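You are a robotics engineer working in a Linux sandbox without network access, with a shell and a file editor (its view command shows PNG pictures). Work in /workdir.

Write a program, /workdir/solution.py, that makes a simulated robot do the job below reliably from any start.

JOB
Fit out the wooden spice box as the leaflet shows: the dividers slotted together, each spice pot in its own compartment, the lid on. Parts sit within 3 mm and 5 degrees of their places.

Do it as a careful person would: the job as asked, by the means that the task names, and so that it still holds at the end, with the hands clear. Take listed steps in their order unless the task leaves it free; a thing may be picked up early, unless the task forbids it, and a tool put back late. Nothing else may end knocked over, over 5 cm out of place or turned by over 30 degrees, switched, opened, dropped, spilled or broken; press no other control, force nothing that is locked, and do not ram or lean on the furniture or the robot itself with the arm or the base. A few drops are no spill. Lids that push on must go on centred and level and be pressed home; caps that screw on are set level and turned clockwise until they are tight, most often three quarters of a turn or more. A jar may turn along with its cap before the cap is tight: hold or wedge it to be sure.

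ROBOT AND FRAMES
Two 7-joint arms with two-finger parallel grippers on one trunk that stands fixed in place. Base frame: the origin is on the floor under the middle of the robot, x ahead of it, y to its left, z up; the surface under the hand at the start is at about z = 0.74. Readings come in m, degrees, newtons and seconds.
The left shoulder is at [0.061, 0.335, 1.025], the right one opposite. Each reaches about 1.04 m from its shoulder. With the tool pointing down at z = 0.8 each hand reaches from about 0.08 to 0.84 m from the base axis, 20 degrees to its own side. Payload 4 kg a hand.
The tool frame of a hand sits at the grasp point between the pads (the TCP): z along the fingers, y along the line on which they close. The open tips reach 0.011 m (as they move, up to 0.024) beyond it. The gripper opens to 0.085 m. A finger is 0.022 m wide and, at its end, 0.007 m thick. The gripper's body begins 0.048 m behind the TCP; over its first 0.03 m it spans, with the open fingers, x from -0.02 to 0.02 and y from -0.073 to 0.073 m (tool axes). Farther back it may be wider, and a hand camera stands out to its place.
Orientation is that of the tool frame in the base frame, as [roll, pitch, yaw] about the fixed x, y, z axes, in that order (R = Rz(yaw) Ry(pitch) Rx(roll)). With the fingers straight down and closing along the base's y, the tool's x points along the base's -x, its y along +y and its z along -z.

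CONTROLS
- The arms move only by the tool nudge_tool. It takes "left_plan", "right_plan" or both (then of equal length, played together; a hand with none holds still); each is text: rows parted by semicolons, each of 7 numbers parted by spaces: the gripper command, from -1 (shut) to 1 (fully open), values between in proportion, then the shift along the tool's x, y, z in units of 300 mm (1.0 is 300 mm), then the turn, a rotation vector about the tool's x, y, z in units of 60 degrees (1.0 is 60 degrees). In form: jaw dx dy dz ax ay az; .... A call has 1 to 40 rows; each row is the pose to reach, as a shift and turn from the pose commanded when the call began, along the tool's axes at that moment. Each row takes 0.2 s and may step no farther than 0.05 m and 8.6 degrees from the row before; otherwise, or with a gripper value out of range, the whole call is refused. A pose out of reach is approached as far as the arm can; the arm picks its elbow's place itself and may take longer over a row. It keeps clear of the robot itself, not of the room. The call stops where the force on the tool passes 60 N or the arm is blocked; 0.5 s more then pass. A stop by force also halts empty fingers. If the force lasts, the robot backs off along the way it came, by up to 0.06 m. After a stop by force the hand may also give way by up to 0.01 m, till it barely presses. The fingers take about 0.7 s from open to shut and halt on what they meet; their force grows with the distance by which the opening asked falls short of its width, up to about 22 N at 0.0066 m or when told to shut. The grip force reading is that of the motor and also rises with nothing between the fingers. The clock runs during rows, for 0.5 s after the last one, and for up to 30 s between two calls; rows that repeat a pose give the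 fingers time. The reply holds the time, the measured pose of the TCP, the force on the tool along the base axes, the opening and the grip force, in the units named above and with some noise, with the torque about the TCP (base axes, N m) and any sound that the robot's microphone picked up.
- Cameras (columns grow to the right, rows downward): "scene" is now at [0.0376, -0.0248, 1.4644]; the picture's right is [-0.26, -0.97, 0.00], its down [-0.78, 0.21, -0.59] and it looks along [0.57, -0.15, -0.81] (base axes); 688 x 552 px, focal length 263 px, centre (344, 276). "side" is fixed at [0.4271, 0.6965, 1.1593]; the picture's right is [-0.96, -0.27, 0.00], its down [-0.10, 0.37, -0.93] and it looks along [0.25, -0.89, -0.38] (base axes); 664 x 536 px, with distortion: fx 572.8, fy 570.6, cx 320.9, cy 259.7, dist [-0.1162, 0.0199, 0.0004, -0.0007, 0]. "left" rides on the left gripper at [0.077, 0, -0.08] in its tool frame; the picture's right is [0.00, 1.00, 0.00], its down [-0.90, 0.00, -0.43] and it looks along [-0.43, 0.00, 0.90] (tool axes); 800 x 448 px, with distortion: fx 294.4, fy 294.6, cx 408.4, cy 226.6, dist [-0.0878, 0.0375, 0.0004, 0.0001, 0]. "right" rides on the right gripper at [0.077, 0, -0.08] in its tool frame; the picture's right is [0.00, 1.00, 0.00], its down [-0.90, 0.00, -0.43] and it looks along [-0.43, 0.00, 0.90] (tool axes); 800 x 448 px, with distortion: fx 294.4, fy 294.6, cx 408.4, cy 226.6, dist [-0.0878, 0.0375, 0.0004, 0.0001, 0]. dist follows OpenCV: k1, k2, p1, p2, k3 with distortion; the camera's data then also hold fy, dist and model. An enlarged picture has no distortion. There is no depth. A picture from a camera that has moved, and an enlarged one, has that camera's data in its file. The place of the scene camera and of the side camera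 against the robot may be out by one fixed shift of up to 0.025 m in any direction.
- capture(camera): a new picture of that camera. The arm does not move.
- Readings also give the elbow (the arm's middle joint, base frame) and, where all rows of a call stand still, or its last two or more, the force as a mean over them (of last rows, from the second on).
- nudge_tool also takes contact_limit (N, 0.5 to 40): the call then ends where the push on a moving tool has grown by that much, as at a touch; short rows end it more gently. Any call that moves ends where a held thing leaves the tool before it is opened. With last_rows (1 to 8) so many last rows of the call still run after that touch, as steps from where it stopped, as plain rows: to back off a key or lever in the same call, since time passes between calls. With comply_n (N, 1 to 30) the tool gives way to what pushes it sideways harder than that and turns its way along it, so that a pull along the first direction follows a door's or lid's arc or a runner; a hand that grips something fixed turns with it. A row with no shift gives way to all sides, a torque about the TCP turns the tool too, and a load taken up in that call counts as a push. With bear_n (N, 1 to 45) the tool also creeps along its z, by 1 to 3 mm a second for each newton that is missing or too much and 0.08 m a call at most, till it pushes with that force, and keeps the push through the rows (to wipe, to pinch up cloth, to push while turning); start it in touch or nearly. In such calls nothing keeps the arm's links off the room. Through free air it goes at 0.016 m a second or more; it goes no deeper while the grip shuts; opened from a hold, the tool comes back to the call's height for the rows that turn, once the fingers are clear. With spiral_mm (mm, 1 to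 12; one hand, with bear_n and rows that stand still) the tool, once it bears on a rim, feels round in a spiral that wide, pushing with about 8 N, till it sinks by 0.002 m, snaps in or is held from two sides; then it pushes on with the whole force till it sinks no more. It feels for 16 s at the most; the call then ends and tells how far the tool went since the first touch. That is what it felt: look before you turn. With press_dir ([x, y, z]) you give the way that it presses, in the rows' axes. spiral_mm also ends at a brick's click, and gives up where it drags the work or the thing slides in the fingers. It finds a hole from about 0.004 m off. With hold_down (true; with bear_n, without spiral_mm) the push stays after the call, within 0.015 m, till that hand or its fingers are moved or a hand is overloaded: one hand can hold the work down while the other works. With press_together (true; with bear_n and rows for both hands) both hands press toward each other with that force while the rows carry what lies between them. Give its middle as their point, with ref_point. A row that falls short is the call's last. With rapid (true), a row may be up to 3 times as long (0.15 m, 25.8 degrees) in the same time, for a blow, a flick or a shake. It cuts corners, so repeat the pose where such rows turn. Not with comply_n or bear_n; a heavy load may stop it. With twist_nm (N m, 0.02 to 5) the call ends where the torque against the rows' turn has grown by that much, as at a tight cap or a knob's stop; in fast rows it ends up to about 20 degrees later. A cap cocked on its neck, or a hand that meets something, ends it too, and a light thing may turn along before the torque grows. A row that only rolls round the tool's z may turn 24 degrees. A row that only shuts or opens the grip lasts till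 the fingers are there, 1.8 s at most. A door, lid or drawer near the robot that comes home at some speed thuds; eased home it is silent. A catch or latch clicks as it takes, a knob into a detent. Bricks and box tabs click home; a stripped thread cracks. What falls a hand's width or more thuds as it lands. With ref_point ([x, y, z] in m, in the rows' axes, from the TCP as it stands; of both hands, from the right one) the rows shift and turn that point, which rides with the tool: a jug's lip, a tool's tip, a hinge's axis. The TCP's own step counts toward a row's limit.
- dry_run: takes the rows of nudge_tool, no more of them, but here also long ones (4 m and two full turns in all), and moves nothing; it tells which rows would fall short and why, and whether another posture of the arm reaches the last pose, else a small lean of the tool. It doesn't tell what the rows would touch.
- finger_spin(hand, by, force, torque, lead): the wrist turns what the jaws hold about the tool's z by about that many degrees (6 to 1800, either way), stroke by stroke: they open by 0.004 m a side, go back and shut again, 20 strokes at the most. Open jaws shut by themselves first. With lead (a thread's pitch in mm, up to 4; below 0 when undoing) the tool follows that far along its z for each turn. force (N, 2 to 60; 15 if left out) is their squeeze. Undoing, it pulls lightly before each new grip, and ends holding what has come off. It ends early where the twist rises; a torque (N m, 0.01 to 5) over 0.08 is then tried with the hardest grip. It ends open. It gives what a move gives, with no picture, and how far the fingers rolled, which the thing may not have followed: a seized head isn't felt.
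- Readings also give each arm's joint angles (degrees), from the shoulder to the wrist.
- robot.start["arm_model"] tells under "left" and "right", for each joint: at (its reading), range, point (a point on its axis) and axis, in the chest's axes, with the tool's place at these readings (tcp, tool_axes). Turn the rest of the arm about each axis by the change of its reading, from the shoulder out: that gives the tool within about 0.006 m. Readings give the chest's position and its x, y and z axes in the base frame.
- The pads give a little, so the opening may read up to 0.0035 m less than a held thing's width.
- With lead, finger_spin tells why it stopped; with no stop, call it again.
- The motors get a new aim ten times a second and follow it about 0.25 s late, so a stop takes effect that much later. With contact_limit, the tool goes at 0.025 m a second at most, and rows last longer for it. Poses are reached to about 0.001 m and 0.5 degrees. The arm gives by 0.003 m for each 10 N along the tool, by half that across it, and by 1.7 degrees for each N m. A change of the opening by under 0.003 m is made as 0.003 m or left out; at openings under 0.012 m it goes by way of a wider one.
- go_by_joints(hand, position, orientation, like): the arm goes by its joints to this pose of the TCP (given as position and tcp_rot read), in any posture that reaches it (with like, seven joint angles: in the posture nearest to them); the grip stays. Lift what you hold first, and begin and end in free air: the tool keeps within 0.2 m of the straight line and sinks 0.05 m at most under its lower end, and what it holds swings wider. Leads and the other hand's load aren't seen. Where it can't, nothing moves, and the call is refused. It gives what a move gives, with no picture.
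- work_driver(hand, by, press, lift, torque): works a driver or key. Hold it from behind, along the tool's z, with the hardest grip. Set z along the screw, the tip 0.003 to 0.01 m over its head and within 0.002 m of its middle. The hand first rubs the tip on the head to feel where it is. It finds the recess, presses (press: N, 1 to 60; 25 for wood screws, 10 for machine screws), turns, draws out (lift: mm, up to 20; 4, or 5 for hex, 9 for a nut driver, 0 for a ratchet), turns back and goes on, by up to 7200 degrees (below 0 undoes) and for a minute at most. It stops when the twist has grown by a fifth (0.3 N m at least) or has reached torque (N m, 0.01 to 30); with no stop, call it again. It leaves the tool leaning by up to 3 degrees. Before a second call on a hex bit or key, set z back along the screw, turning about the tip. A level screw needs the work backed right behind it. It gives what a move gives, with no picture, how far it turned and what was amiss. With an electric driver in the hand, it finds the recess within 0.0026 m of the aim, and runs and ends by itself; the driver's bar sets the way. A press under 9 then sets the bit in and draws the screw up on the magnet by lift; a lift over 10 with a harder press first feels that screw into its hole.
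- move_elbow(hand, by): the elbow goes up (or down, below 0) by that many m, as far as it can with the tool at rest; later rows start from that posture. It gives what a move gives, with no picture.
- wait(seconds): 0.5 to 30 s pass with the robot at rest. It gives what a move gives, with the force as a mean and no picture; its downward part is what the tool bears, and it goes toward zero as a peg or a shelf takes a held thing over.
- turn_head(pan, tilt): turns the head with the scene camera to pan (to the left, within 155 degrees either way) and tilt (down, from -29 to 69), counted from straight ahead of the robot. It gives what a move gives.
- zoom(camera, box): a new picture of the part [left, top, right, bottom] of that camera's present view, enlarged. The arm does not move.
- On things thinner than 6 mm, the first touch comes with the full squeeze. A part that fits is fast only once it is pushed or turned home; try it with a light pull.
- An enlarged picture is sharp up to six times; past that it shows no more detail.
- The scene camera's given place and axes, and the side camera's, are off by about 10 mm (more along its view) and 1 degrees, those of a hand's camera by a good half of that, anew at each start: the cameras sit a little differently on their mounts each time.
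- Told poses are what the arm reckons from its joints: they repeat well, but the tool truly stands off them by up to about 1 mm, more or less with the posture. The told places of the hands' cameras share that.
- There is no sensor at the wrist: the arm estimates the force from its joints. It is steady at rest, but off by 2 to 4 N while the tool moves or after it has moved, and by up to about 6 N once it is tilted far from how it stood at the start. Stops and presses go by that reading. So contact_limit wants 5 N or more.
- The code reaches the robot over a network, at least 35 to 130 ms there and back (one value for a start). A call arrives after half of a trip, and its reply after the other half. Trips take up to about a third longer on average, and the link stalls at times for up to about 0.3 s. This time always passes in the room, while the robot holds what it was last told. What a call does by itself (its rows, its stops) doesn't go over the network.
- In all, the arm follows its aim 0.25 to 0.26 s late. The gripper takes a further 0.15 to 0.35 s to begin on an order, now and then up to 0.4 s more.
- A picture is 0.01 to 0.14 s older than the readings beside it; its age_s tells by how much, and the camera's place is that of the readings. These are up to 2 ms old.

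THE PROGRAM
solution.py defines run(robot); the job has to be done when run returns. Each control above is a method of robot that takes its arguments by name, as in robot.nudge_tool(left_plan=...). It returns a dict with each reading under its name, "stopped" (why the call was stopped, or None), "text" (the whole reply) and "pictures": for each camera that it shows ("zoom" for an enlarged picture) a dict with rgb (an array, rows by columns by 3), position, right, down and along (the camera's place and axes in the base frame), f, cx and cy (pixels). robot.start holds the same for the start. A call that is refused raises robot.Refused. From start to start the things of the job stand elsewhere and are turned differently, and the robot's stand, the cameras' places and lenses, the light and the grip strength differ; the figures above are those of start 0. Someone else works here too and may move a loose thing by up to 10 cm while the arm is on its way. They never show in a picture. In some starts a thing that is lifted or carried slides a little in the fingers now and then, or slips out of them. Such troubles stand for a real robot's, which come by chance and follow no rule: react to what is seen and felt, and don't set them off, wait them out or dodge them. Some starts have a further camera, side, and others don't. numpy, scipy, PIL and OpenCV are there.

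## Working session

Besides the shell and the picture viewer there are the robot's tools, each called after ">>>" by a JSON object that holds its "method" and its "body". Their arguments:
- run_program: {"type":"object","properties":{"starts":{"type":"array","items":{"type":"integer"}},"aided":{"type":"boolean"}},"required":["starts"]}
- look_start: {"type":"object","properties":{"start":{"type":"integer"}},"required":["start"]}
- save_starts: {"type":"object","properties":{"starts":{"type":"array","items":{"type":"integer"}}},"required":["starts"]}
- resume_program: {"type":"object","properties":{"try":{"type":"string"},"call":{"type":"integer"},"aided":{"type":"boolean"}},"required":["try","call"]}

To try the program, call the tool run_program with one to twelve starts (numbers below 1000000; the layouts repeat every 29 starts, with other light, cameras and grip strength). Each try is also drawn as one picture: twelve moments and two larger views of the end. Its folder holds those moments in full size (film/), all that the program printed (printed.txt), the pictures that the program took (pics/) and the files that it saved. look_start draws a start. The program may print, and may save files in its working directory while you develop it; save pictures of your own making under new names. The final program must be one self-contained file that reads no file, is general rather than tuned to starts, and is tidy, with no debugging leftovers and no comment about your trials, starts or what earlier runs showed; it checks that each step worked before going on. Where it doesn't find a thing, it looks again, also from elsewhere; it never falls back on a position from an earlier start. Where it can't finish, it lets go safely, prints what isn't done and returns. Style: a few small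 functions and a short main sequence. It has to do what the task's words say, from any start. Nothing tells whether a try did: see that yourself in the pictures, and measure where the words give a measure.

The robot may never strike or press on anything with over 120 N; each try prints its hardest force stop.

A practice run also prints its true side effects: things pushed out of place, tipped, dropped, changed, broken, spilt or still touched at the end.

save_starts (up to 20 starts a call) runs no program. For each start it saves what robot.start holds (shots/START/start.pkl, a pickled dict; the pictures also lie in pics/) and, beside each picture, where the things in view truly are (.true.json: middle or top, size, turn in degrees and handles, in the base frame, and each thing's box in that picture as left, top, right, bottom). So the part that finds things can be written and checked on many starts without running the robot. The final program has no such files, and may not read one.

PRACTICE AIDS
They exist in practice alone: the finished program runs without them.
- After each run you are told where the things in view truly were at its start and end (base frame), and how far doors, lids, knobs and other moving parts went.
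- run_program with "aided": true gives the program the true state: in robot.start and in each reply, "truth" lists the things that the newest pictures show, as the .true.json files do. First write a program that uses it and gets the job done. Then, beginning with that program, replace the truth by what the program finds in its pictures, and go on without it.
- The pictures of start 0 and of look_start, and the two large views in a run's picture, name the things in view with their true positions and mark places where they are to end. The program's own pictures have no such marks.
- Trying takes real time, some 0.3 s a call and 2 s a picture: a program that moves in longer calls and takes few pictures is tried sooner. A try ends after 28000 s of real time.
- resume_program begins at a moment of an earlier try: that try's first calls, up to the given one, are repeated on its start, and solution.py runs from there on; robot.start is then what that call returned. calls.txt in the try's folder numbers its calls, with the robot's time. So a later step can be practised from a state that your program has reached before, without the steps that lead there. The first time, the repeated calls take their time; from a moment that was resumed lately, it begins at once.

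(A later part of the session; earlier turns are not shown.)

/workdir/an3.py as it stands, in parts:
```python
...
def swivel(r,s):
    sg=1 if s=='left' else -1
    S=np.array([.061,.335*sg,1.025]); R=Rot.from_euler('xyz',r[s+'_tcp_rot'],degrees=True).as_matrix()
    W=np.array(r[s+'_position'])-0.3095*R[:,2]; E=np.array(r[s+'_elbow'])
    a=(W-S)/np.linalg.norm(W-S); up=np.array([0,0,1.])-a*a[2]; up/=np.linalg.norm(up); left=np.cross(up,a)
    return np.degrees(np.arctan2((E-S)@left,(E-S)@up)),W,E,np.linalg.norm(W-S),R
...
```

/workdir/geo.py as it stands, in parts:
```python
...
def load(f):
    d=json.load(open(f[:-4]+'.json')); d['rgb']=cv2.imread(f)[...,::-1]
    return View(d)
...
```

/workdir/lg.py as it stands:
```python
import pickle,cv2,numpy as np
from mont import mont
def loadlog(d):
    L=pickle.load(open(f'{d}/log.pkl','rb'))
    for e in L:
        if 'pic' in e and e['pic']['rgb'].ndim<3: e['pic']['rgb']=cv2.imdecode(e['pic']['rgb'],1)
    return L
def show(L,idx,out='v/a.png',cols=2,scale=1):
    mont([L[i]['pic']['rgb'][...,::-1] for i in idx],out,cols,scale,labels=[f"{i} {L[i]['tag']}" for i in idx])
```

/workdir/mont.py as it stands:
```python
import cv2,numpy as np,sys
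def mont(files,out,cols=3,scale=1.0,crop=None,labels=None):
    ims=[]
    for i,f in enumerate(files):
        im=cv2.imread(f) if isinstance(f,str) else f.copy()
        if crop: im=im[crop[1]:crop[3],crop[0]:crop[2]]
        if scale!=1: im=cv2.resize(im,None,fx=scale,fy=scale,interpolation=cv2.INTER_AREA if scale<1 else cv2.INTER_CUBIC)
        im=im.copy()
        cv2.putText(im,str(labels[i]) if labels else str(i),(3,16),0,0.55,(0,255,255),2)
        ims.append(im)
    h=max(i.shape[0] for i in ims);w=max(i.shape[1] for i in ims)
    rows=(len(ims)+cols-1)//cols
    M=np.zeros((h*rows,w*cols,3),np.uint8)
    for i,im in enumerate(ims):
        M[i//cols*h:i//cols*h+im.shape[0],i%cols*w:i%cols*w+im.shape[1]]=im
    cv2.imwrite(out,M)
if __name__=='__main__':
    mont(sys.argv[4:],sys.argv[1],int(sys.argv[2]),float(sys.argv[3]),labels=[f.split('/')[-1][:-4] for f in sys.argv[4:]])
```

View /workdir/v/a.png

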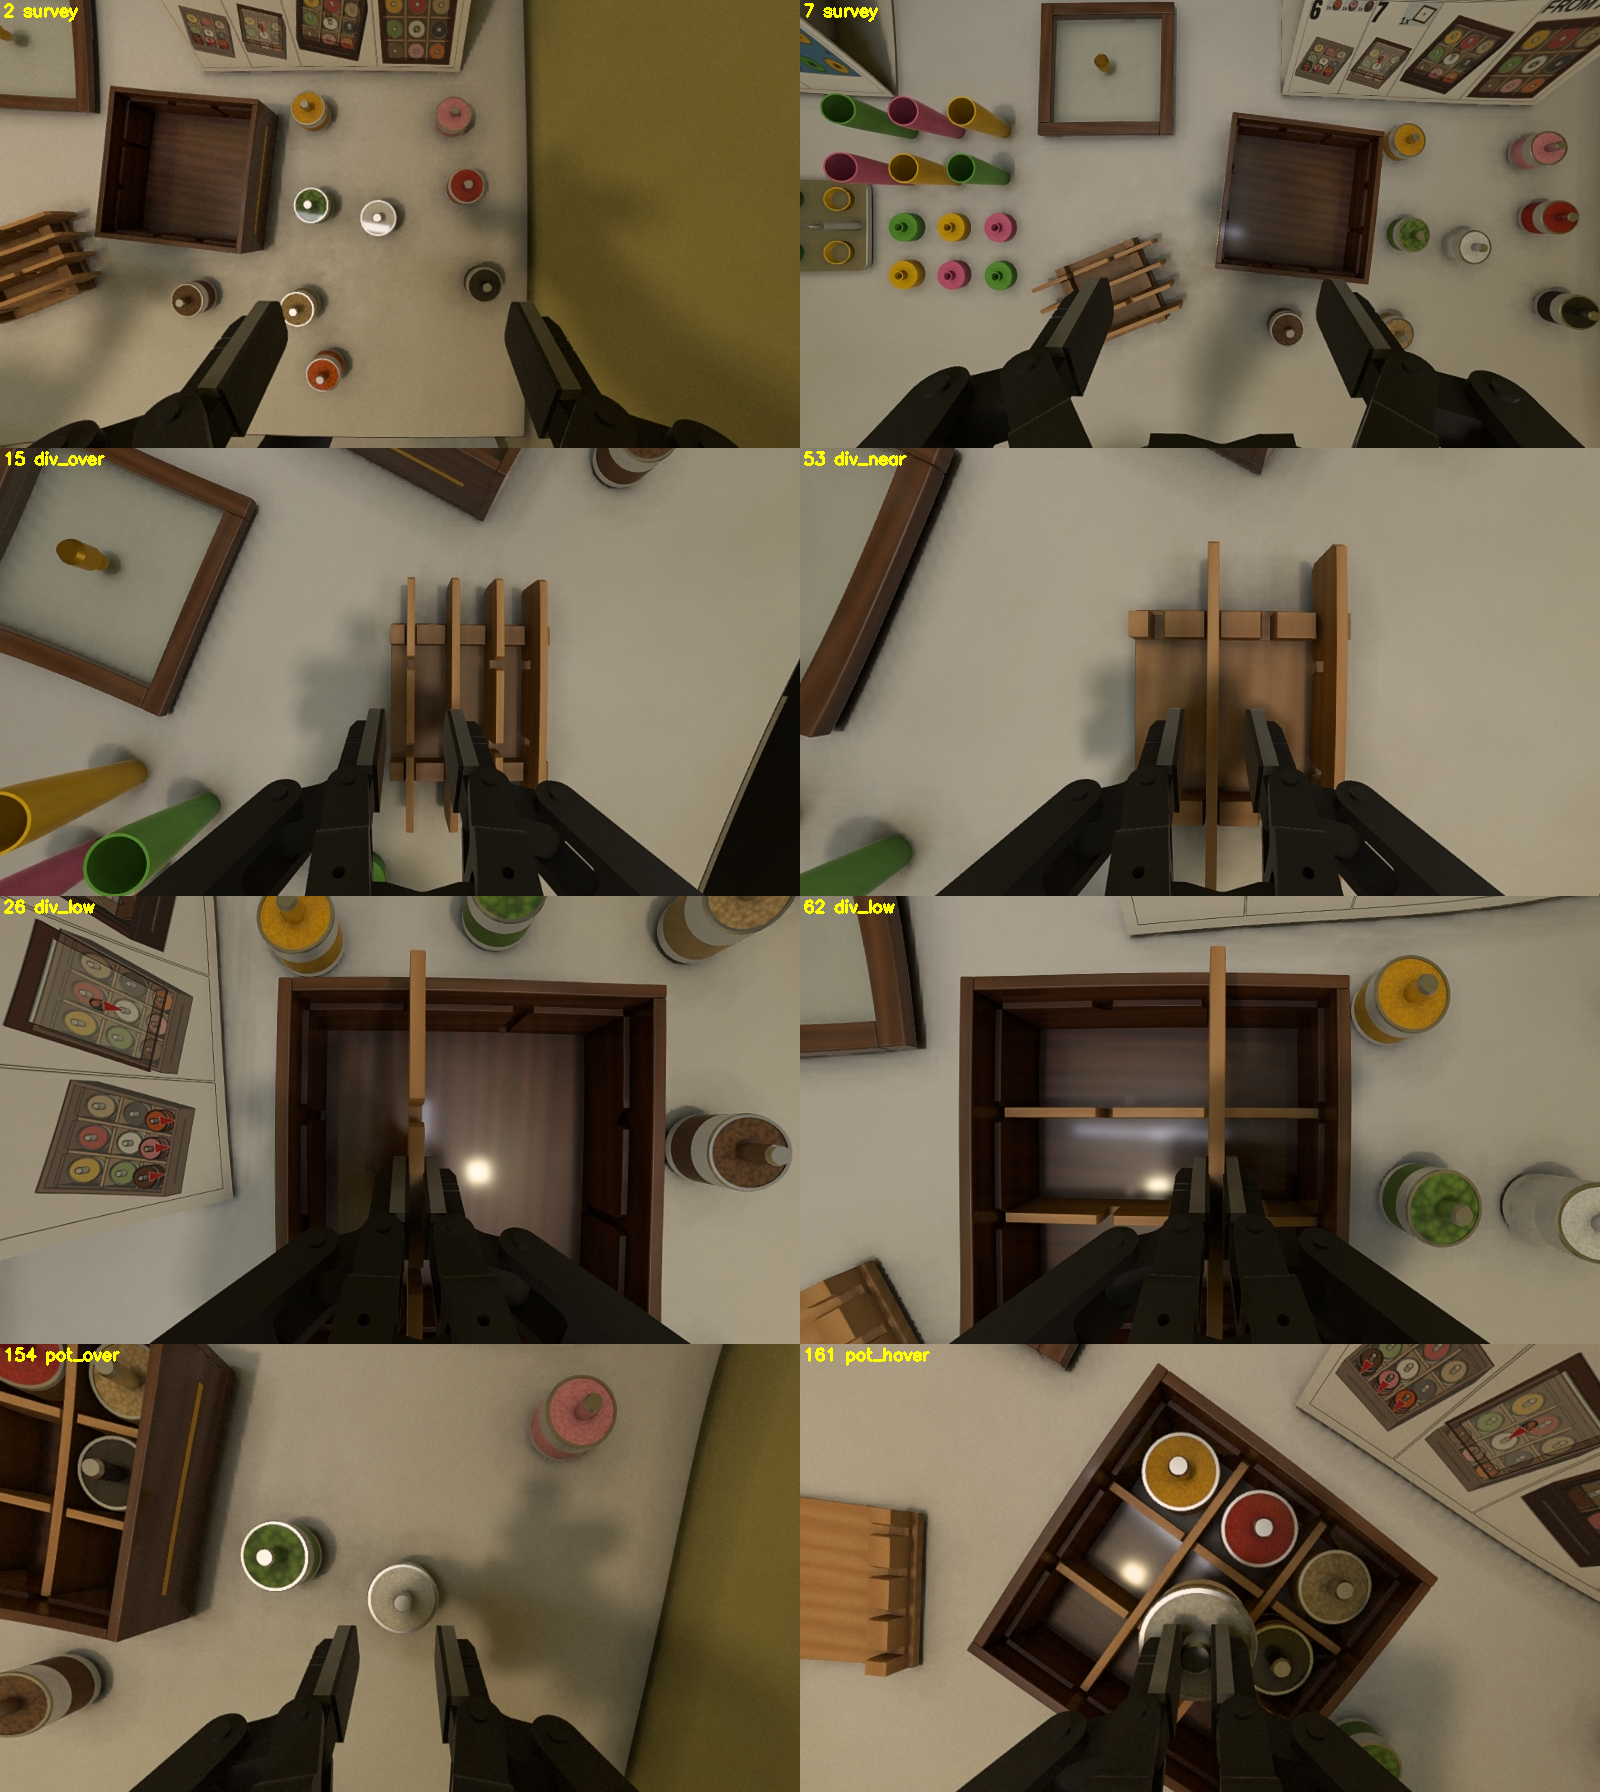

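View /workdir/v/b.png

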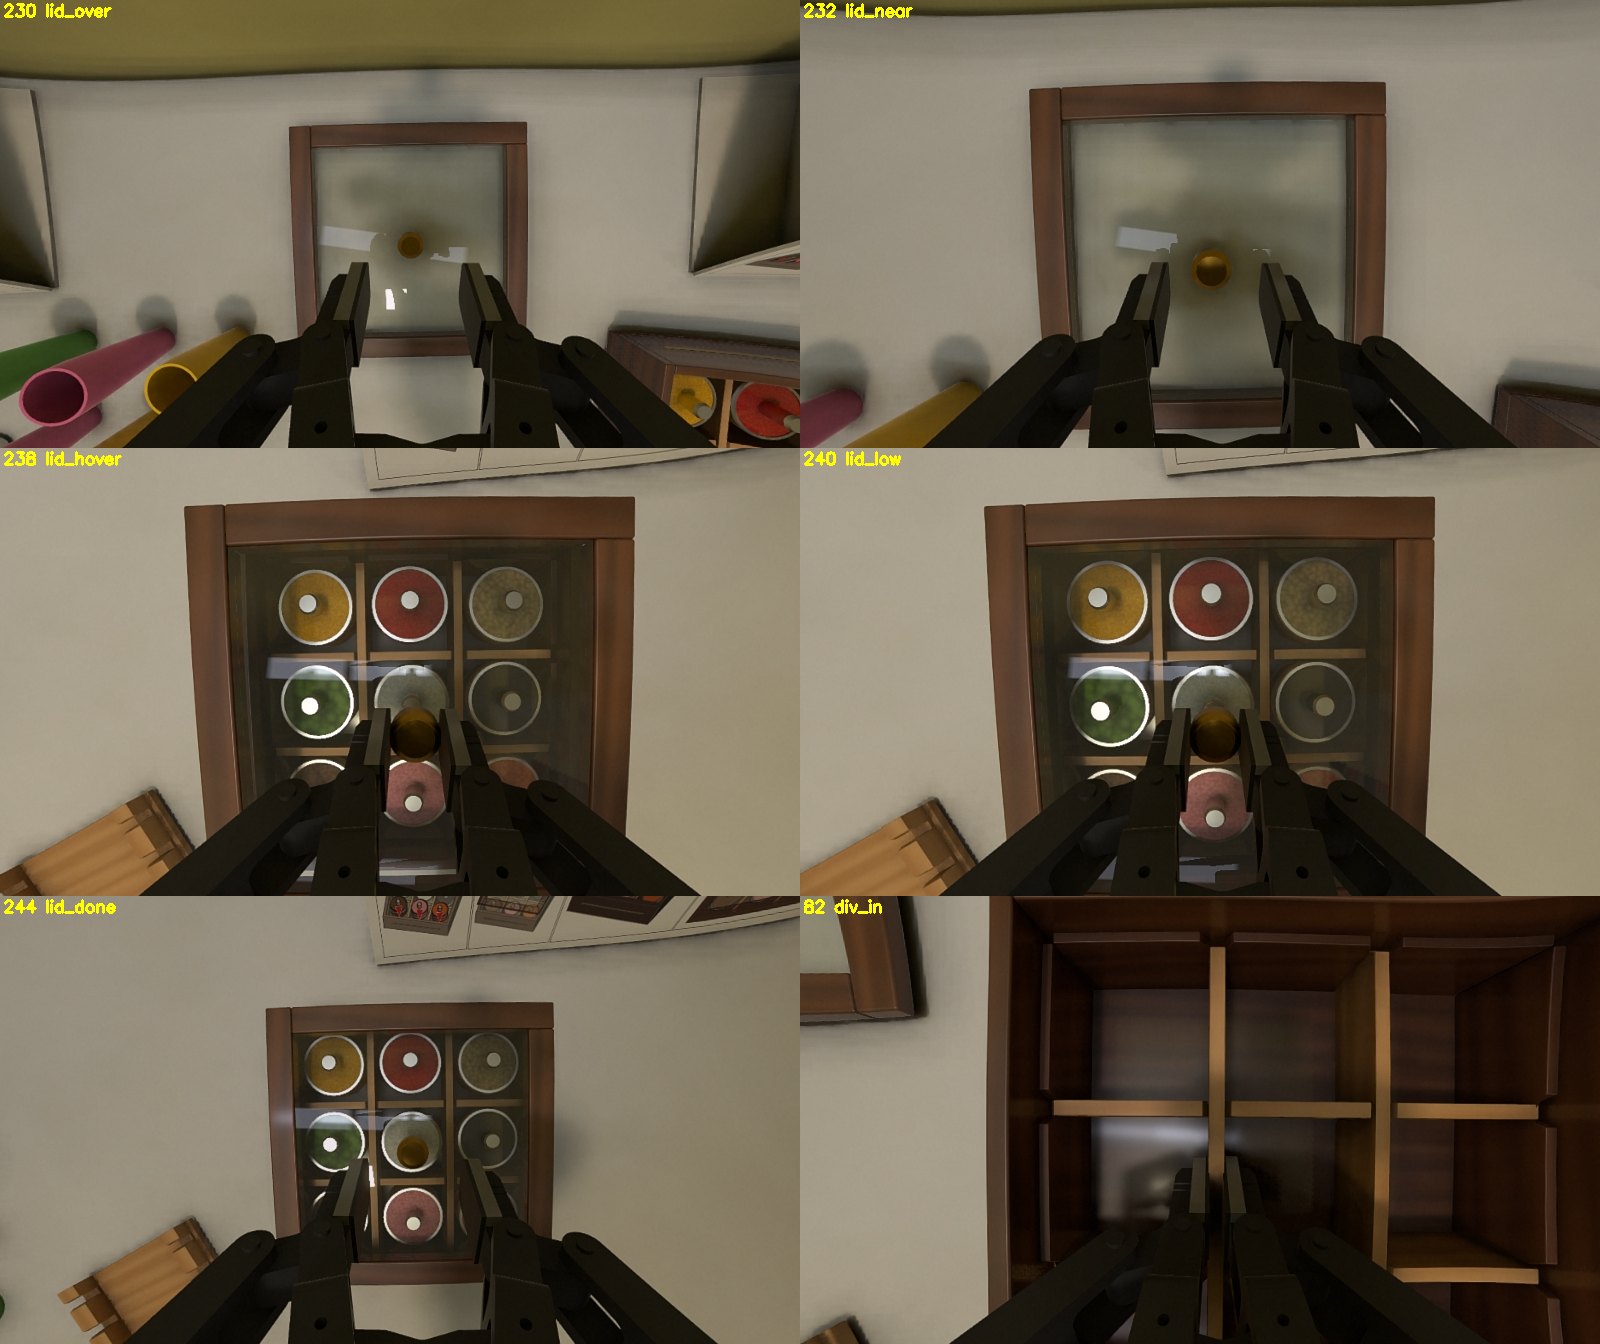

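```bash
cd /workdir && python3 - <<'E'
import pickle,numpy as np
from scipy.spatial.transform import Rotation as Rot
L=pickle.load(open('runs/007_start15/log.pkl','rb'))
for i,e in enumerate(L[:86]):
    if e['tag']=='move' and e['side']=='left' or e['tag'] in('div_near','div_low','cal'):
        r=e['rep'];s='left'
        if e['tag']=='move': cp,cR=e['cp'],e['cR']
        R=Rot.from_euler('xyz',r[s+'_tcp_rot'],degrees=True).as_matrix()
        print(i,e['tag'],e.get('n',''),np.round(cp,3),((np.array(r[s+'_position'])-cp)*1000).round(1),Rot.from_matrix(R@cR.T).as_rotvec(degrees=True).round(2),r[s+'_wrist_force'],(r['stopped'] or '')[:20])
E
```

```text
4 move 13 [0.467 0.297 1.026] [ 0.2  0.6 -0.3] [-0.1  -0.01 -0.04] [1.3, 1.1, -0.2] 
5 move 12 [0.42 0.42 1.05] [-0.2 -0.1  0.6] [-0.19  0.2  -0.07] [1.5, -0.3, -0.7] 
6 move 9 [0.6  0.15 1.1 ] [ 0.  -1.  -0.8] [0.09 0.   0.04] [0.7, 0.9, 0.2] 
8 move 5 [0.64  0.023 0.951] [ 0.1  0.8 -0.2] [-0.  -0.1 -0. ] [2.2, -0.3, 0.5] 
9 cal  [0.64  0.023 0.951] [-0.1  0.7 -0.2] [-0.  -0.1 -0. ] [2.1, -0.5, 0.5] 
10 move 7 [0.649 0.044 0.921] [ 0.1 -0.7 -0.9] [-0.21 -0.08 -0.14] [1.1, 0.9, 1.4] 
11 cal  [0.649 0.044 0.921] [-0.  -0.7 -0.7] [-0.21 -0.08 -0.14] [1.2, 0.5, 1.2] 
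12 move 7 [0.67  0.055 0.95 ] [0.4 0.2 0.3] [0.2  0.09 0.05] [1.9, -0.1, 0.0] 
13 cal  [0.67  0.055 0.95 ] [0.3 0.2 0. ] [0.2  0.09 0.05] [1.8, 0.2, 0.1] 
14 move 8 [0.568 0.331 0.901] [-0.6 -0.5  0. ] [-0.4  -0.07 -0.14] [2.9, 0.5, 0.0] 
16 move 2 [0.57  0.327 0.832] [-0.1 -0.7  0.2] [-0.25  0.09 -0.18] [0.0, 2.3, 1.4] 
17 div_near  [0.57  0.327 0.832] [ 0.  -0.2  0.5] [-0.18 -0.08 -0.1 ] [0.6, 3.2, 0.7] 
18 move 2 [0.57  0.327 0.792] [ 0.4 -0.4  0.3] [-0.22  0.01 -0.24] [2.8, 0.2, 1.5] 
19 move 2 [0.57  0.327 0.792] [ 0.3 -0.1  0.6] [-0.18 -0.08 -0.1 ] [2.8, 0.4, 1.6] 
21 move 5 [0.57  0.327 0.877] [ 0.3 -0.2  0. ] [-0.22  0.01 -0.24] [0.9, -0.1, -1.3] 
22 move 9 [0.703 0.024 0.877] [-0.3  0.8 -0.4] [-0.11 -0.08  0.24] [0.3, 1.7, -0.9] 
25 move 1 [0.703 0.024 0.856] [-0.   0.  -0.2] [-0.11 -0.08  0.24] [1.5, -1.0, 0.6] 
26 div_low  [0.703 0.024 0.856] [-0.   0.3 -0.3] [-0.11 -0.08  0.24] [1.5, -1.0, 0.5] 
27 move 15 [0.703 0.024 0.791] [ 0.3 -0.2  0. ] [-0.11 -0.08  0.24] [2.0, 0.2, 2.9] stopped in row 15 (l
29 move 2 [0.703 0.024 0.791] [ 0.3 -0.2 -0.1] [-0.11 -0.08  0.24] [1.7, -0.1, 2.6] 
30 move 3 [0.703 0.024 0.881] [-0.6  0.3  0.1] [-0.12 -0.17  0.18] [0.8, 0.8, 0.3] 
32 move 9 [0.505 0.305 0.901] [-0.7 -0.   0.9] [-0.  0.  0.] [4.3, 0.1, 1.4] 
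34 move 2 [0.507 0.301 0.832] [0.2 0.1 0.1] [ 0.11  0.25 -0.08] [1.3, 0.1, 0.5] 
35 div_near  [0.507 0.301 0.832] [ 0.2 -0.   0. ] [ 0.11  0.25 -0.08] [1.4, 0.1, 0.6] 
36 move 2 [0.507 0.301 0.792] [-0.5  0.4  0.3] [ 0.02  0.21 -0.08] [2.6, 0.3, 1.7] 
37 move 2 [0.507 0.301 0.792] [0.2 0.8 0.6] [ 0.11  0.25 -0.08] [2.7, 0.9, 1.3] 
39 move 5 [0.507 0.301 0.877] [0.  0.5 0.6] [ 0.15  0.16 -0.04] [2.0, 2.1, -0.3] 
40 move 8 [0.638 0.031 0.877] [-0.1 -0.4 -0.2] [ 0.13  0.26 -0.23] [2.1, 1.8, -0.4] 
43 move 1 [0.638 0.031 0.856] [0.3 0.  0.8] [ 0.02  0.18 -0.08] [1.3, 1.2, -0.2] 
44 div_low  [0.638 0.031 0.856] [0.2 0.1 0.5] [ 0.02  0.18 -0.08] [1.6, 1.2, -0.6] 
45 move 15 [0.638 0.031 0.791] [0.8 0.6 0. ] [ 0.02  0.18 -0.08] [2.3, -1.2, 2.6] stopped in row 15 (l
47 move 2 [0.638 0.031 0.791] [0.8 0.5 0. ] [ 0.12  0.17 -0.08] [1.9, -1.4, 1.9] 
48 move 3 [0.638 0.031 0.881] [-0.3  0.4 -0.3] [ 0.12  0.17 -0.08] [3.5, 0.0, -0.9] 
50 move 8 [0.537 0.318 0.901] [ 0.3 -0.  -0.4] [ 0.04 -0.08 -0.06] [1.2, -0.5, -0.5] 
52 move 2 [0.538 0.314 0.832] [-0.6  0.8  0.4] [ 0.07 -0.17 -0.02] [2.7, 0.8, 0.8] 
53 div_near  [0.538 0.314 0.832] [-0.6  0.6  0.3] [ 0.04 -0.08 -0.06] [2.5, 0.9, 1.0] 
54 move 2 [0.538 0.314 0.792] [ 0.2  0.3 -0.3] [ 0.04 -0.08 -0.06] [2.3, 0.3, 1.8] 
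55 move 2 [0.538 0.314 0.792] [-0.1  0.6  0.1] [ 0.04 -0.08 -0.06] [2.0, 0.8, 0.8] 
57 move 5 [0.538 0.314 0.877] [-0.5  0.6 -1.1] [ 0.04 -0.08 -0.06] [1.7, 0.7, -0.8] 
58 move 9 [ 0.662 -0.009  0.877] [-0.5 -0.4 -0.4] [ 0.17 -0.12 -0.12] [1.7, -1.6, -0.7] 
61 move 1 [ 0.662 -0.009  0.856] [-0.1 -0.1 -1. ] [ 0.16 -0.22 -0.22] [0.7, 0.7, -0.9] 
62 div_low  [ 0.662 -0.009  0.856] [-0.4  0.2 -1.5] [ 0.17 -0.12 -0.22] [1.1, 0.7, -1.0] 
63 move 15 [ 0.662 -0.009  0.79 ] [-0.1  0.7  0. ] [ 0.17 -0.12 -0.12] [2.4, 0.5, 4.0] stopped in row 15 (l
65 move 2 [ 0.662 -0.009  0.79 ] [-0.2  0.5 -0.1] [ 0.17 -0.12 -0.12] [2.8, 0.0, 3.4] 
66 move 3 [ 0.662 -0.009  0.88 ] [-0.7  0.4 -0.3] [ 0.18 -0.02 -0.12] [1.7, 0.5, 0.2] 
68 move 9 [0.474 0.292 0.901] [-0.7  0.8  0.5] [ 0.01 -0.29 -0.07] [1.1, 2.2, -0.2] 
70 move 2 [0.475 0.288 0.832] [0.7 1.1 1.4] [ 0.04 -0.08 -0.06] [-0.3, -0.8, -1.4] 
71 div_near  [0.475 0.288 0.832] [0.5 0.9 1.1] [ 0.04 -0.08 -0.06] [-0.4, -1.0, -1.3] 
72 move 2 [0.475 0.288 0.792] [ 0.3 -0.2  0.2] [-0.09 -0.04 -0.1 ] [2.1, 1.2, 1.2] 
73 move 2 [0.475 0.288 0.792] [0.5 0.3 0.7] [ 0.04 -0.08 -0.06] [1.6, 1.4, 1.6] 
75 move 5 [0.475 0.288 0.877] [-0.3  0.7  0.5] [ 0.04 -0.08 -0.06] [0.6, 0.4, -1.1] 
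76 move 9 [0.669 0.056 0.877] [0.4 0.6 0.1] [-0.07  0.21 -0.04] [2.4, 1.9, -0.5] 
79 move 1 [0.669 0.056 0.856] [-0.  -0.1  0.9] [-0.08  0.11 -0.14] [0.6, -1.0, 1.0] 
80 div_low  [0.669 0.056 0.856] [-0.2  0.3  0.1] [-0.07  0.21 -0.04] [1.6, -0.9, 1.7] 
81 move 15 [0.669 0.056 0.791] [0.1 0.8 0. ] [-0.08  0.11  0.06] [2.9, -0.9, 2.0] stopped in row 15 (l
83 move 2 [0.669 0.056 0.791] [-0.   0.5  0. ] [-0.08  0.11  0.06] [3.3, -1.5, 1.4] 
84 move 3 [0.669 0.056 0.881] [-0.3  0.1  0.4] [-0.07  0.21  0.06] [1.8, -1.6, 0.8] 
```

```bash
cd /workdir && python3 -c "
from lg import *
L=loadlog('runs/007_start15')
M=loadlog('runs/007_start9')
ix=lambda L,t,k=0:[i for i,e in enumerate(L) if e['tag']==t][k]
g=lambda L,t,k:L[ix(L,t,k)]['pic']['rgb'][...,::-1]
print(g(L,'div_hoverz',0).shape,{k:v for k,v in L[ix(L,'div_hoverz',0)]['pic'].items() if k!='rgb'})
up=lambda a:cv2.resize(a,None,fx=4,fy=4,interpolation=cv2.INTER_CUBIC)
mont([g(L,'div_hoverz',0),g(M,'div_hoverz',2),up(g(L,'div_near',0)[70:280,380:560]),],'v/a.png',3,0.75)
"
```

```text
(448, 800, 3) {'position': array([ 0.6999, -0.0092,  0.9824]), 'right': array([-0.9948,  0.1014, -0.0029]), 'down': array([0.1014, 0.9948, 0.0068]), 'along': array([ 0.0036,  0.0065, -1.    ]), 'f': 524.9, 'cx': 396.9, 'cy': 423.7, 'age_s': 0.103}
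```

View /workdir/v/a.png

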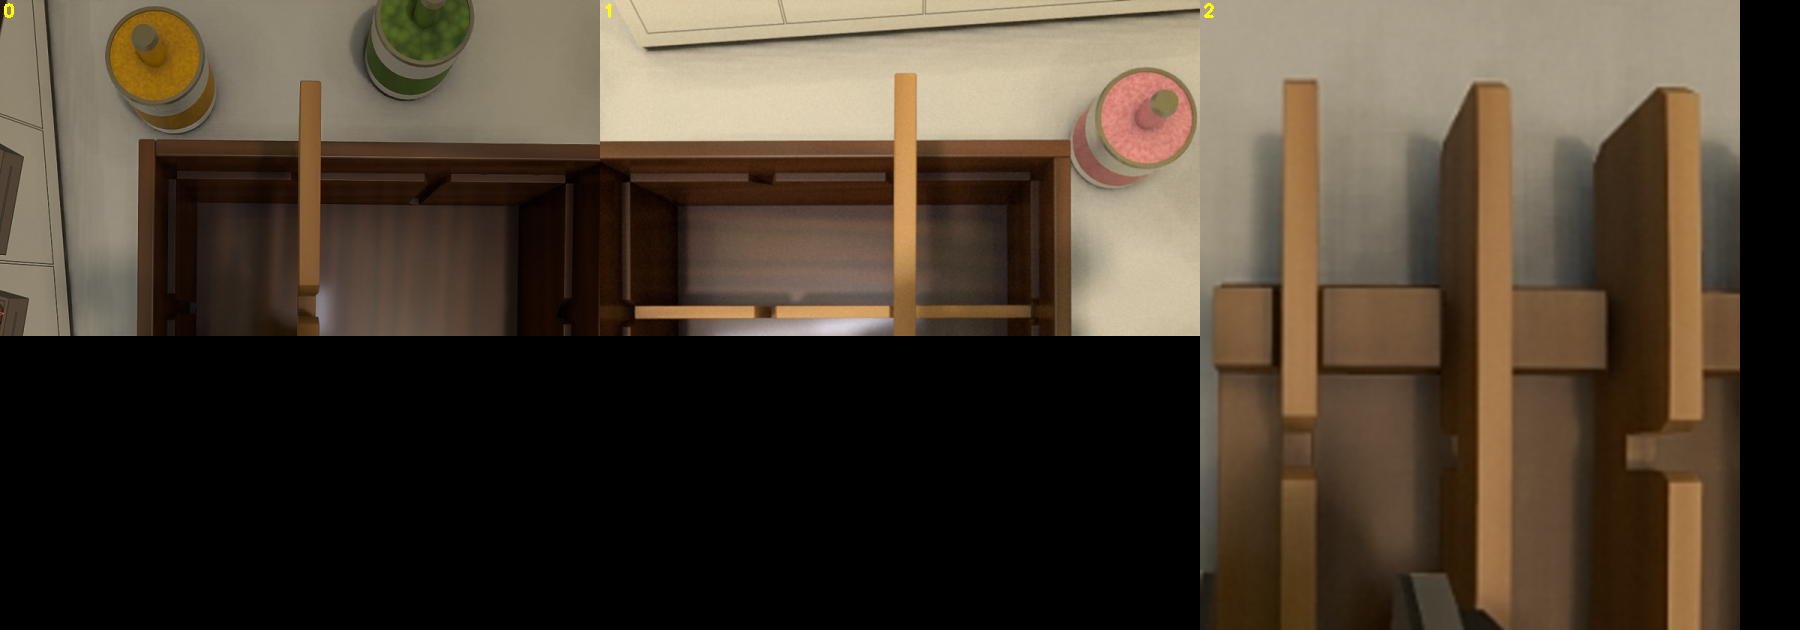

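```bash
cd /workdir && cat > exp1.py <<'E'
import pickle, numpy as np
from scipy.spatial.transform import Rotation as Rot
def frame(heading, lean):
    h, t = np.radians(heading), np.radians(lean)
    x = np.array([np.cos(t)*np.cos(h), np.cos(t)*np.sin(h), np.sin(t)])
    z = np.array([np.sin(t)*np.cos(h), np.sin(t)*np.sin(h), -np.cos(t)])
    return np.column_stack([x, np.cross(z, x), z])
LOG=[]
class Arm:
    def __init__(s,r,side): s.r,s.side=r,side; s.take(r.start,'start')
    def take(s,rep,tag):
        s.p=np.array(rep[s.side+'_position']); s.R=Rot.from_euler('xyz',rep[s.side+'_tcp_rot'],degrees=True).as_matrix()
        LOG.append(dict(tag=tag,side=s.side,rep={k:v for k,v in rep.items() if k not in('pictures','truth')})); return rep
    def go(s,p,R,tag='go',step=0.04,rep=2,**kw):
        d=s.R.T@(p-s.p); a=Rot.from_matrix(s.R.T@R).as_rotvec(degrees=True)
        n=int(max(np.linalg.norm(d)/step,np.linalg.norm(a)/7.5))+1
        rows=[' '.join(f'{v:.5f}' for v in [-0.3,*(d*min(k/n,1)/.3),*(a*min(k/n,1)/60)]) for k in range(1,n+1+rep)]
        s.take(s.r.nudge_tool(**{s.side+'_plan':';'.join(rows)},**kw),tag); LOG[-1].update(p=p,R=R)
    def tip(s,t,h,l,**k):
        R=frame(h,l); s.go(np.array(t)-0.0235*R[:,2],R,**k)
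def run(robot):
    try: job(robot)
    finally: pickle.dump(LOG,open('log.pkl','wb'))
def job(robot):
    L,R=Arm(robot,'left'),Arm(robot,'right')
    eul=lambda h,l:Rot.from_matrix(frame(h,l)).as_euler('xyz',degrees=True).tolist()
    for A,p,like in((L,[0.45,0.35,1.05],[0,0,0,110,0,50,0]),(R,[0.45,-0.25,1.05],[0,0,0,110,0,50,0])):
        try: A.take(robot.go_by_joints(hand=A.side,position=p,orientation=eul(0,25),like=like),'joints'); print(A.side,A.p,LOG[-1]['rep'][A.side+'_joint angles'],LOG[-1]['rep']['time'])
        except robot.Refused as e: print('refused',e); return
    for t in([0.5,-0.4,0.87],[0.7,-0.42,0.87],[0.85,-0.38,0.89],[0.55,-0.15,0.88],[0.35,-0.3,0.87]):
        for h in(0,-20,-40,-60,-85):
            l=33
            W=np.array(t)-0.333*frame(h,l)[:,2]; d=np.linalg.norm(W-[.061,-.335,1.025])
            if 0.3<d<0.715: R.tip(t,h,l,tag='sw')
    R.tip([0.7,-0.4,0.9],0,30,tag='sw')
    R.take(robot.move_elbow(hand='right',by=0.1),'elbow')
    R.tip([0.7,-0.4,0.89],0,30,tag='after'); R.tip([0.7,-0.4,0.86],0,30,tag='after'); R.tip([0.7,-0.4,0.9],0,30,tag='after',step=0.005)
    R.tip([0.45,-0.28,1.05],0,25)
    rng=np.random.default_rng(0)
    for h in(-90,0)*3:
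        t=np.array([0.62,0,0.89])+rng.uniform(-.05,.05,3)*[1,1,0]
        L.tip(t+[0,0,.02],h,30,tag='far')
        for k in range(4): L.tip(t,h,30,tag='fine',rep=1)
        L.go(L.p-[0,0,0.004],L.R,tag='d4',step=0.002,rep=0,contact_limit=8)
        L.go(L.p-[0,0,0.004],L.R,tag='d4',step=0.002,rep=0,contact_limit=8)
        L.go(L.p-[0,0,0.015],L.R,tag='d15',step=0.004,rep=0,contact_limit=8)
E
cp exp1.py solution.py
```

```text
(no output)
```

>>> {"method": "run_program", "body": {"starts": [2,23], "aided": true}}

```text
start 2: the program ran to its end; ended at 131 s after 74 calls; force stops 0; side effects: none; picture: runs/008_start2/film.png
truly, at the start (base frame, m): spice box middle [0.595, -0.077, 0.774], turned -91.0 degrees; slotted divider middle [0.425, 0.174, 0.77], turned -102.0 degrees; slotted divider middle [0.459, 0.167, 0.77], turned -102.0 degrees; slotted divider middle [0.492, 0.16, 0.77], turned -102.0 degrees; slotted divider middle [0.525, 0.153, 0.77], turned -102.0 degrees; turmeric pot middle [0.44, -0.518, 0.765], turned 83.0 degrees; chilli pot middle [0.441, -0.308, 0.765], turned 113.0 degrees; coriander pot middle [0.656, -0.274, 0.765], turned 145.0 degrees; cardamom pot middle [0.708, -0.51, 0.765], turned 176.0 degrees; salt pot middle [0.358, -0.417, 0.765], turned -154.0 degrees; mustard pot middle [0.692, -0.405, 0.765], turned 176.0 degrees; cumin pot middle [0.379, -0.199, 0.765], turned 6.0 degrees; rock salt pot middle [0.749, 0.004, 0.765], turned -178.0 degrees; mace pot middle [0.589, -0.384, 0.765], turned -166.0 degrees; glazed lid middle [0.777, 0.191, 0.758], turned -165.0 degrees; divider rest middle [0.475, 0.164, 0.752], turned -102.0 degrees
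truly, at the end (base frame, m): spice box middle [0.595, -0.077, 0.774], turned -91.0 degrees; slotted divider middle [0.425, 0.174, 0.77], turned -102.0 degrees; slotted divider middle [0.459, 0.167, 0.77], turned -102.0 degrees; slotted divider middle [0.492, 0.16, 0.77], turned -102.0 degrees; slotted divider middle [0.525, 0.153, 0.77], turned -102.0 degrees; turmeric pot middle [0.44, -0.518, 0.765], turned 83.0 degrees; chilli pot middle [0.441, -0.308, 0.765], turned 113.0 degrees; coriander pot middle [0.656, -0.274, 0.765], turned 145.0 degrees; cardamom pot middle [0.708, -0.51, 0.765], turned 176.0 degrees; salt pot middle [0.358, -0.417, 0.765], turned -154.0 degrees; mustard pot middle [0.692, -0.405, 0.765], turned 176.0 degrees; cumin pot middle [0.379, -0.199, 0.765], turned 6.0 degrees; rock salt pot middle [0.749, 0.004, 0.765], turned -178.0 degrees; mace pot middle [0.589, -0.384, 0.765], turned -166.0 degrees; glazed lid middle [0.777, 0.191, 0.758], turned -165.0 degrees; divider rest middle [0.475, 0.164, 0.752], turned -102.0 degrees
left [0.45   0.3502 1.0501] [2.1, -4.6, 6.1, 115.7, -1.6, 44.0, 4.9] 7.3
right [ 0.4503 -0.25    1.0506] [-8.0, -2.6, -23.5, 113.7, 7.8, 44.7, -20.3] 15.8

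start 23: the program ran to its end; ended at 131 s after 74 calls; force stops 0; side effects: none; picture: runs/008_start23/film.png
truly, at the start (base frame, m): spice box middle [0.565, -0.086, 0.774], turned 4.0 degrees; slotted divider middle [0.561, 0.153, 0.77], turned -60.0 degrees; slotted divider middle [0.59, 0.17, 0.77], turned -60.0 degrees; slotted divider middle [0.62, 0.187, 0.77], turned -60.0 degrees; slotted divider middle [0.649, 0.204, 0.77], turned -60.0 degrees; turmeric pot middle [0.746, -0.469, 0.765], turned 73.0 degrees; chilli pot middle [0.497, -0.469, 0.765], turned -168.0 degrees; coriander pot middle [0.734, -0.164, 0.765], turned -170.0 degrees; cardamom pot middle [0.736, -0.3, 0.765], turned -69.0 degrees; salt pot middle [0.615, -0.335, 0.765], turned 28.0 degrees; mustard pot middle [0.478, -0.301, 0.765], turned -14.0 degrees; cumin pot middle [0.873, -0.469, 0.765], turned 40.0 degrees; rock salt pot middle [0.752, -0.064, 0.765], turned 145.0 degrees; mace pot middle [0.724, -0.378, 0.765], turned 86.0 degrees; glazed lid middle [0.871, 0.21, 0.758], turned -78.0 degrees; divider rest middle [0.605, 0.178, 0.752], turned -60.0 degrees
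truly, at the end (base frame, m): spice box middle [0.565, -0.086, 0.774], turned 4.0 degrees; slotted divider middle [0.561, 0.153, 0.77], turned -60.0 degrees; slotted divider middle [0.59, 0.17, 0.77], turned -60.0 degrees; slotted divider middle [0.62, 0.187, 0.77], turned -60.0 degrees; slotted divider middle [0.649, 0.204, 0.77], turned -60.0 degrees; turmeric pot middle [0.746, -0.469, 0.765], turned 73.0 degrees; chilli pot middle [0.497, -0.469, 0.765], turned -168.0 degrees; coriander pot middle [0.734, -0.164, 0.765], turned -170.0 degrees; cardamom pot middle [0.736, -0.3, 0.765], turned -69.0 degrees; salt pot middle [0.615, -0.335, 0.765], turned 28.0 degrees; mustard pot middle [0.478, -0.301, 0.765], turned -14.0 degrees; cumin pot middle [0.873, -0.469, 0.765], turned 40.0 degrees; rock salt pot middle [0.752, -0.064, 0.765], turned 145.0 degrees; mace pot middle [0.724, -0.378, 0.765], turned 86.0 degrees; glazed lid middle [0.871, 0.21, 0.758], turned -78.0 degrees; divider rest middle [0.605, 0.178, 0.752], turned -60.0 degrees
left [0.45   0.35   1.0501] [-3.8, -4.6, 0.7, 115.8, -2.5, 43.8, 5.7] 7.2
right [ 0.4502 -0.2497  1.0507] [3.5, -2.7, -12.7, 113.8, 8.8, 45.0, -21.2] 14.2
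```

```bash
cd /workdir && python3 - <<'E'
import pickle,numpy as np
from an3 import swivel
from scipy.spatial.transform import Rotation as Rot
L=pickle.load(open('runs/008_start2/log.pkl','rb'))
for e in L:
    r=e['rep'];s=e['side']
    if e['tag'] in('sw','elbow','after'):
        sw,W,E,d,R=swivel(r,s);h=np.degrees(np.arctan2(R[0,1],-R[1,1]));rad=np.degrees(np.arctan2(W[1]+.335,W[0]-.061))
        print(e['tag'],np.round(r[s+'_position'],2),'h %.0f diff %.0f sw %.0f d %.2f'%(h,h-rad,sw,d),'Wy %.2f Ey %.3f'%(W[1],E[1]),np.round(r[s+'_joint angles']).astype(int))
for d in(2,23):
  L=pickle.load(open(f'runs/008_start{d}/log.pkl','rb'))
  for e in L:
    r=e['rep'];s=e['side']
    if e['tag']=='far': print()
    if e['tag']=='fine': p0=e['p']
    if e['tag'] in('fine','d4','d15'):
        u=e['R'][:,0]*[1,1,0];u/=np.linalg.norm(u);v=np.cross([0,0,1],u);x=(r[s+'_position']-p0)*1000
        print('%s(%.1f %.1f)'%(e['tag'][:3],x@u,x@v),end=' ')
E
```

```text
sw [ 0.49 -0.39  0.89] h -40 diff -49 sw 8 d 0.33 Wy -0.28 Ey -0.266 [  27   21   24  130   65   17 -107]
sw [ 0.49 -0.39  0.89] h -60 diff -75 sw 8 d 0.38 Wy -0.24 Ey -0.247 [  28   26   19  120   46   33 -110]
sw [ 0.5  -0.39  0.89] h -85 diff -100 sw 10 d 0.46 Wy -0.22 Ey -0.227 [  28   33   19  105   29   51 -116]
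sw [ 0.69 -0.42  0.89] h 0 diff 11 sw -23 d 0.48 Wy -0.42 Ey -0.484 [-33  40 -35  98  50  20 -32]
sw [ 0.69 -0.42  0.89] h -20 diff -17 sw -8 d 0.48 Wy -0.36 Ey -0.386 [-12  36 -12  98  52  21 -61]
sw [ 0.69 -0.41  0.89] h -40 diff -44 sw -4 d 0.51 Wy -0.30 Ey -0.334 [  0  39  -4  92  49  33 -82]
sw [ 0.69 -0.41  0.89] h -60 diff -67 sw -2 d 0.57 Wy -0.26 Ey -0.304 [  6  44  -1  79  41  50 -92]
sw [ 0.7  -0.41  0.89] h -85 diff -94 sw 2 d 0.64 Wy -0.24 Ey -0.277 [  10   54    4   59   32   71 -104]
sw [ 0.84 -0.38  0.91] h -0 diff 4 sw -30 d 0.63 Wy -0.38 Ey -0.451 [-20  55 -34  62  40  39 -19]
sw [ 0.84 -0.38  0.91] h -20 diff -22 sw -17 d 0.64 Wy -0.32 Ey -0.378 [ -7  53 -19  60  41  43 -45]
sw [ 0.84 -0.37  0.91] h -40 diff -46 sw -10 d 0.67 Wy -0.26 Ey -0.324 [  2  57 -10  49  40  55 -64]
sw [ 0.54 -0.15  0.9 ] h 0 diff -31 sw -3 d 0.38 Wy -0.15 Ey -0.263 [ 25  24  -6 119  68  20 -92]
sw [ 0.54 -0.15  0.9 ] h -20 diff -58 sw -3 d 0.43 Wy -0.09 Ey -0.227 [  33   28   -5  111   57   36 -104]
sw [ 0.54 -0.14  0.9 ] h -40 diff -81 sw -4 d 0.48 Wy -0.03 Ey -0.197 [  36   33   -5  100   48   51 -113]
sw [ 0.54 -0.14  0.9 ] h -60 diff -101 sw -2 d 0.54 Wy 0.01 Ey -0.163 [  39   40   -2   87   38   66 -121]
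sw [ 0.55 -0.14  0.9 ] h -85 diff -122 sw 0 d 0.61 Wy 0.03 Ey -0.141 [  38   49    2   68   26   83 -129]
sw [ 0.34 -0.29  0.89] h -60 diff -104 sw -1 d 0.30 Wy -0.14 Ey -0.250 [  42   17    0  135   47   47 -141]
sw [ 0.35 -0.29  0.89] h -85 diff -124 sw 1 d 0.37 Wy -0.12 Ey -0.225 [  40   24    3  122   32   57 -146]
sw [ 0.69 -0.4   0.92] h 0 diff 8 sw -34 d 0.51 Wy -0.40 Ey -0.510 [-38  43 -49  93  55  35 -35]
elbow [ 0.69 -0.4   0.92] h -0 diff 8 sw -14 d 0.51 Wy -0.40 Ey -0.428 [-23  35 -22  94  21  25 -10]
after [ 0.69 -0.4   0.91] h 0 diff 8 sw -14 d 0.50 Wy -0.40 Ey -0.429 [-22  36 -22  94  22  23 -10]
after [ 0.69 -0.4   0.88] h -0 diff 8 sw -12 d 0.49 Wy -0.40 Ey -0.425 [-20  38 -18  96  23  18 -12]
after [ 0.69 -0.4   0.92] h 0 diff 8 sw -14 d 0.50 Wy -0.40 Ey -0.428 [-23  35 -22  94  21  24  -9]

fin(0.1 -0.4) fin(0.1 0.4) fin(0.1 0.5) fin(0.0 -0.5) d4(0.0 -0.5) d4(0.0 -0.5) d15(0.5 -0.6) 
fin(0.3 0.5) fin(0.2 -0.5) fin(-0.0 -0.2) fin(-0.2 0.6) d4(-0.1 0.1) d4(-0.1 0.3) d15(-0.3 0.2) 
fin(0.3 0.1) fin(0.3 0.1) fin(-0.6 -0.6) fin(0.5 0.2) d4(0.6 0.3) d4(0.5 0.7) d15(0.6 0.3) 
fin(-0.4 0.4) fin(-0.4 -0.5) fin(0.9 0.4) fin(-0.3 -0.7) d4(-0.4 -0.5) d4(0.0 -0.3) d15(-0.4 -0.2) 
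fin(0.3 -0.0) fin(0.0 0.1) fin(-0.1 0.3) fin(-0.3 0.4) d4(-0.2 0.4) d4(-0.2 -0.1) d15(0.2 -0.0) 
fin(-0.2 0.9) fin(0.6 -0.2) fin(-0.3 -0.1) fin(-0.1 -0.3) d4(-0.1 -0.3) d4(0.2 0.5) d15(0.3 0.3) 
fin(0.1 0.1) fin(0.0 0.1) fin(0.1 0.1) fin(-0.2 0.4) d4(-0.3 0.2) d4(-0.1 0.4) d15(-0.3 0.1) 
fin(-0.5 0.5) fin(0.3 -0.7) fin(0.4 0.3) fin(-0.7 0.2) d4(-0.5 0.6) d4(-0.5 0.1) d15(-0.4 -0.1) 
fin(0.2 -1.0) fin(0.7 -0.1) fin(-0.2 0.1) fin(0.3 0.0) d4(-0.1 -0.1) d4(0.0 0.1) d15(0.2 0.2) 
fin(-0.3 -0.1) fin(-0.4 0.0) fin(-0.4 -0.1) fin(0.5 0.0) d4(0.7 -0.2) d4(0.7 -0.3) d15(1.3 0.6) 
fin(-0.3 0.2) fin(-0.1 0.2) fin(-0.1 0.2) fin(0.4 -0.1) d4(0.4 -0.0) d4(0.5 0.1) d15(0.2 -0.3) 
fin(-0.1 0.2) fin(-0.1 0.2) fin(-0.1 0.2) fin(0.1 -0.1) d4(0.2 -0.6) d4(0.5 -0.4) d15(0.2 -0.2) 
```

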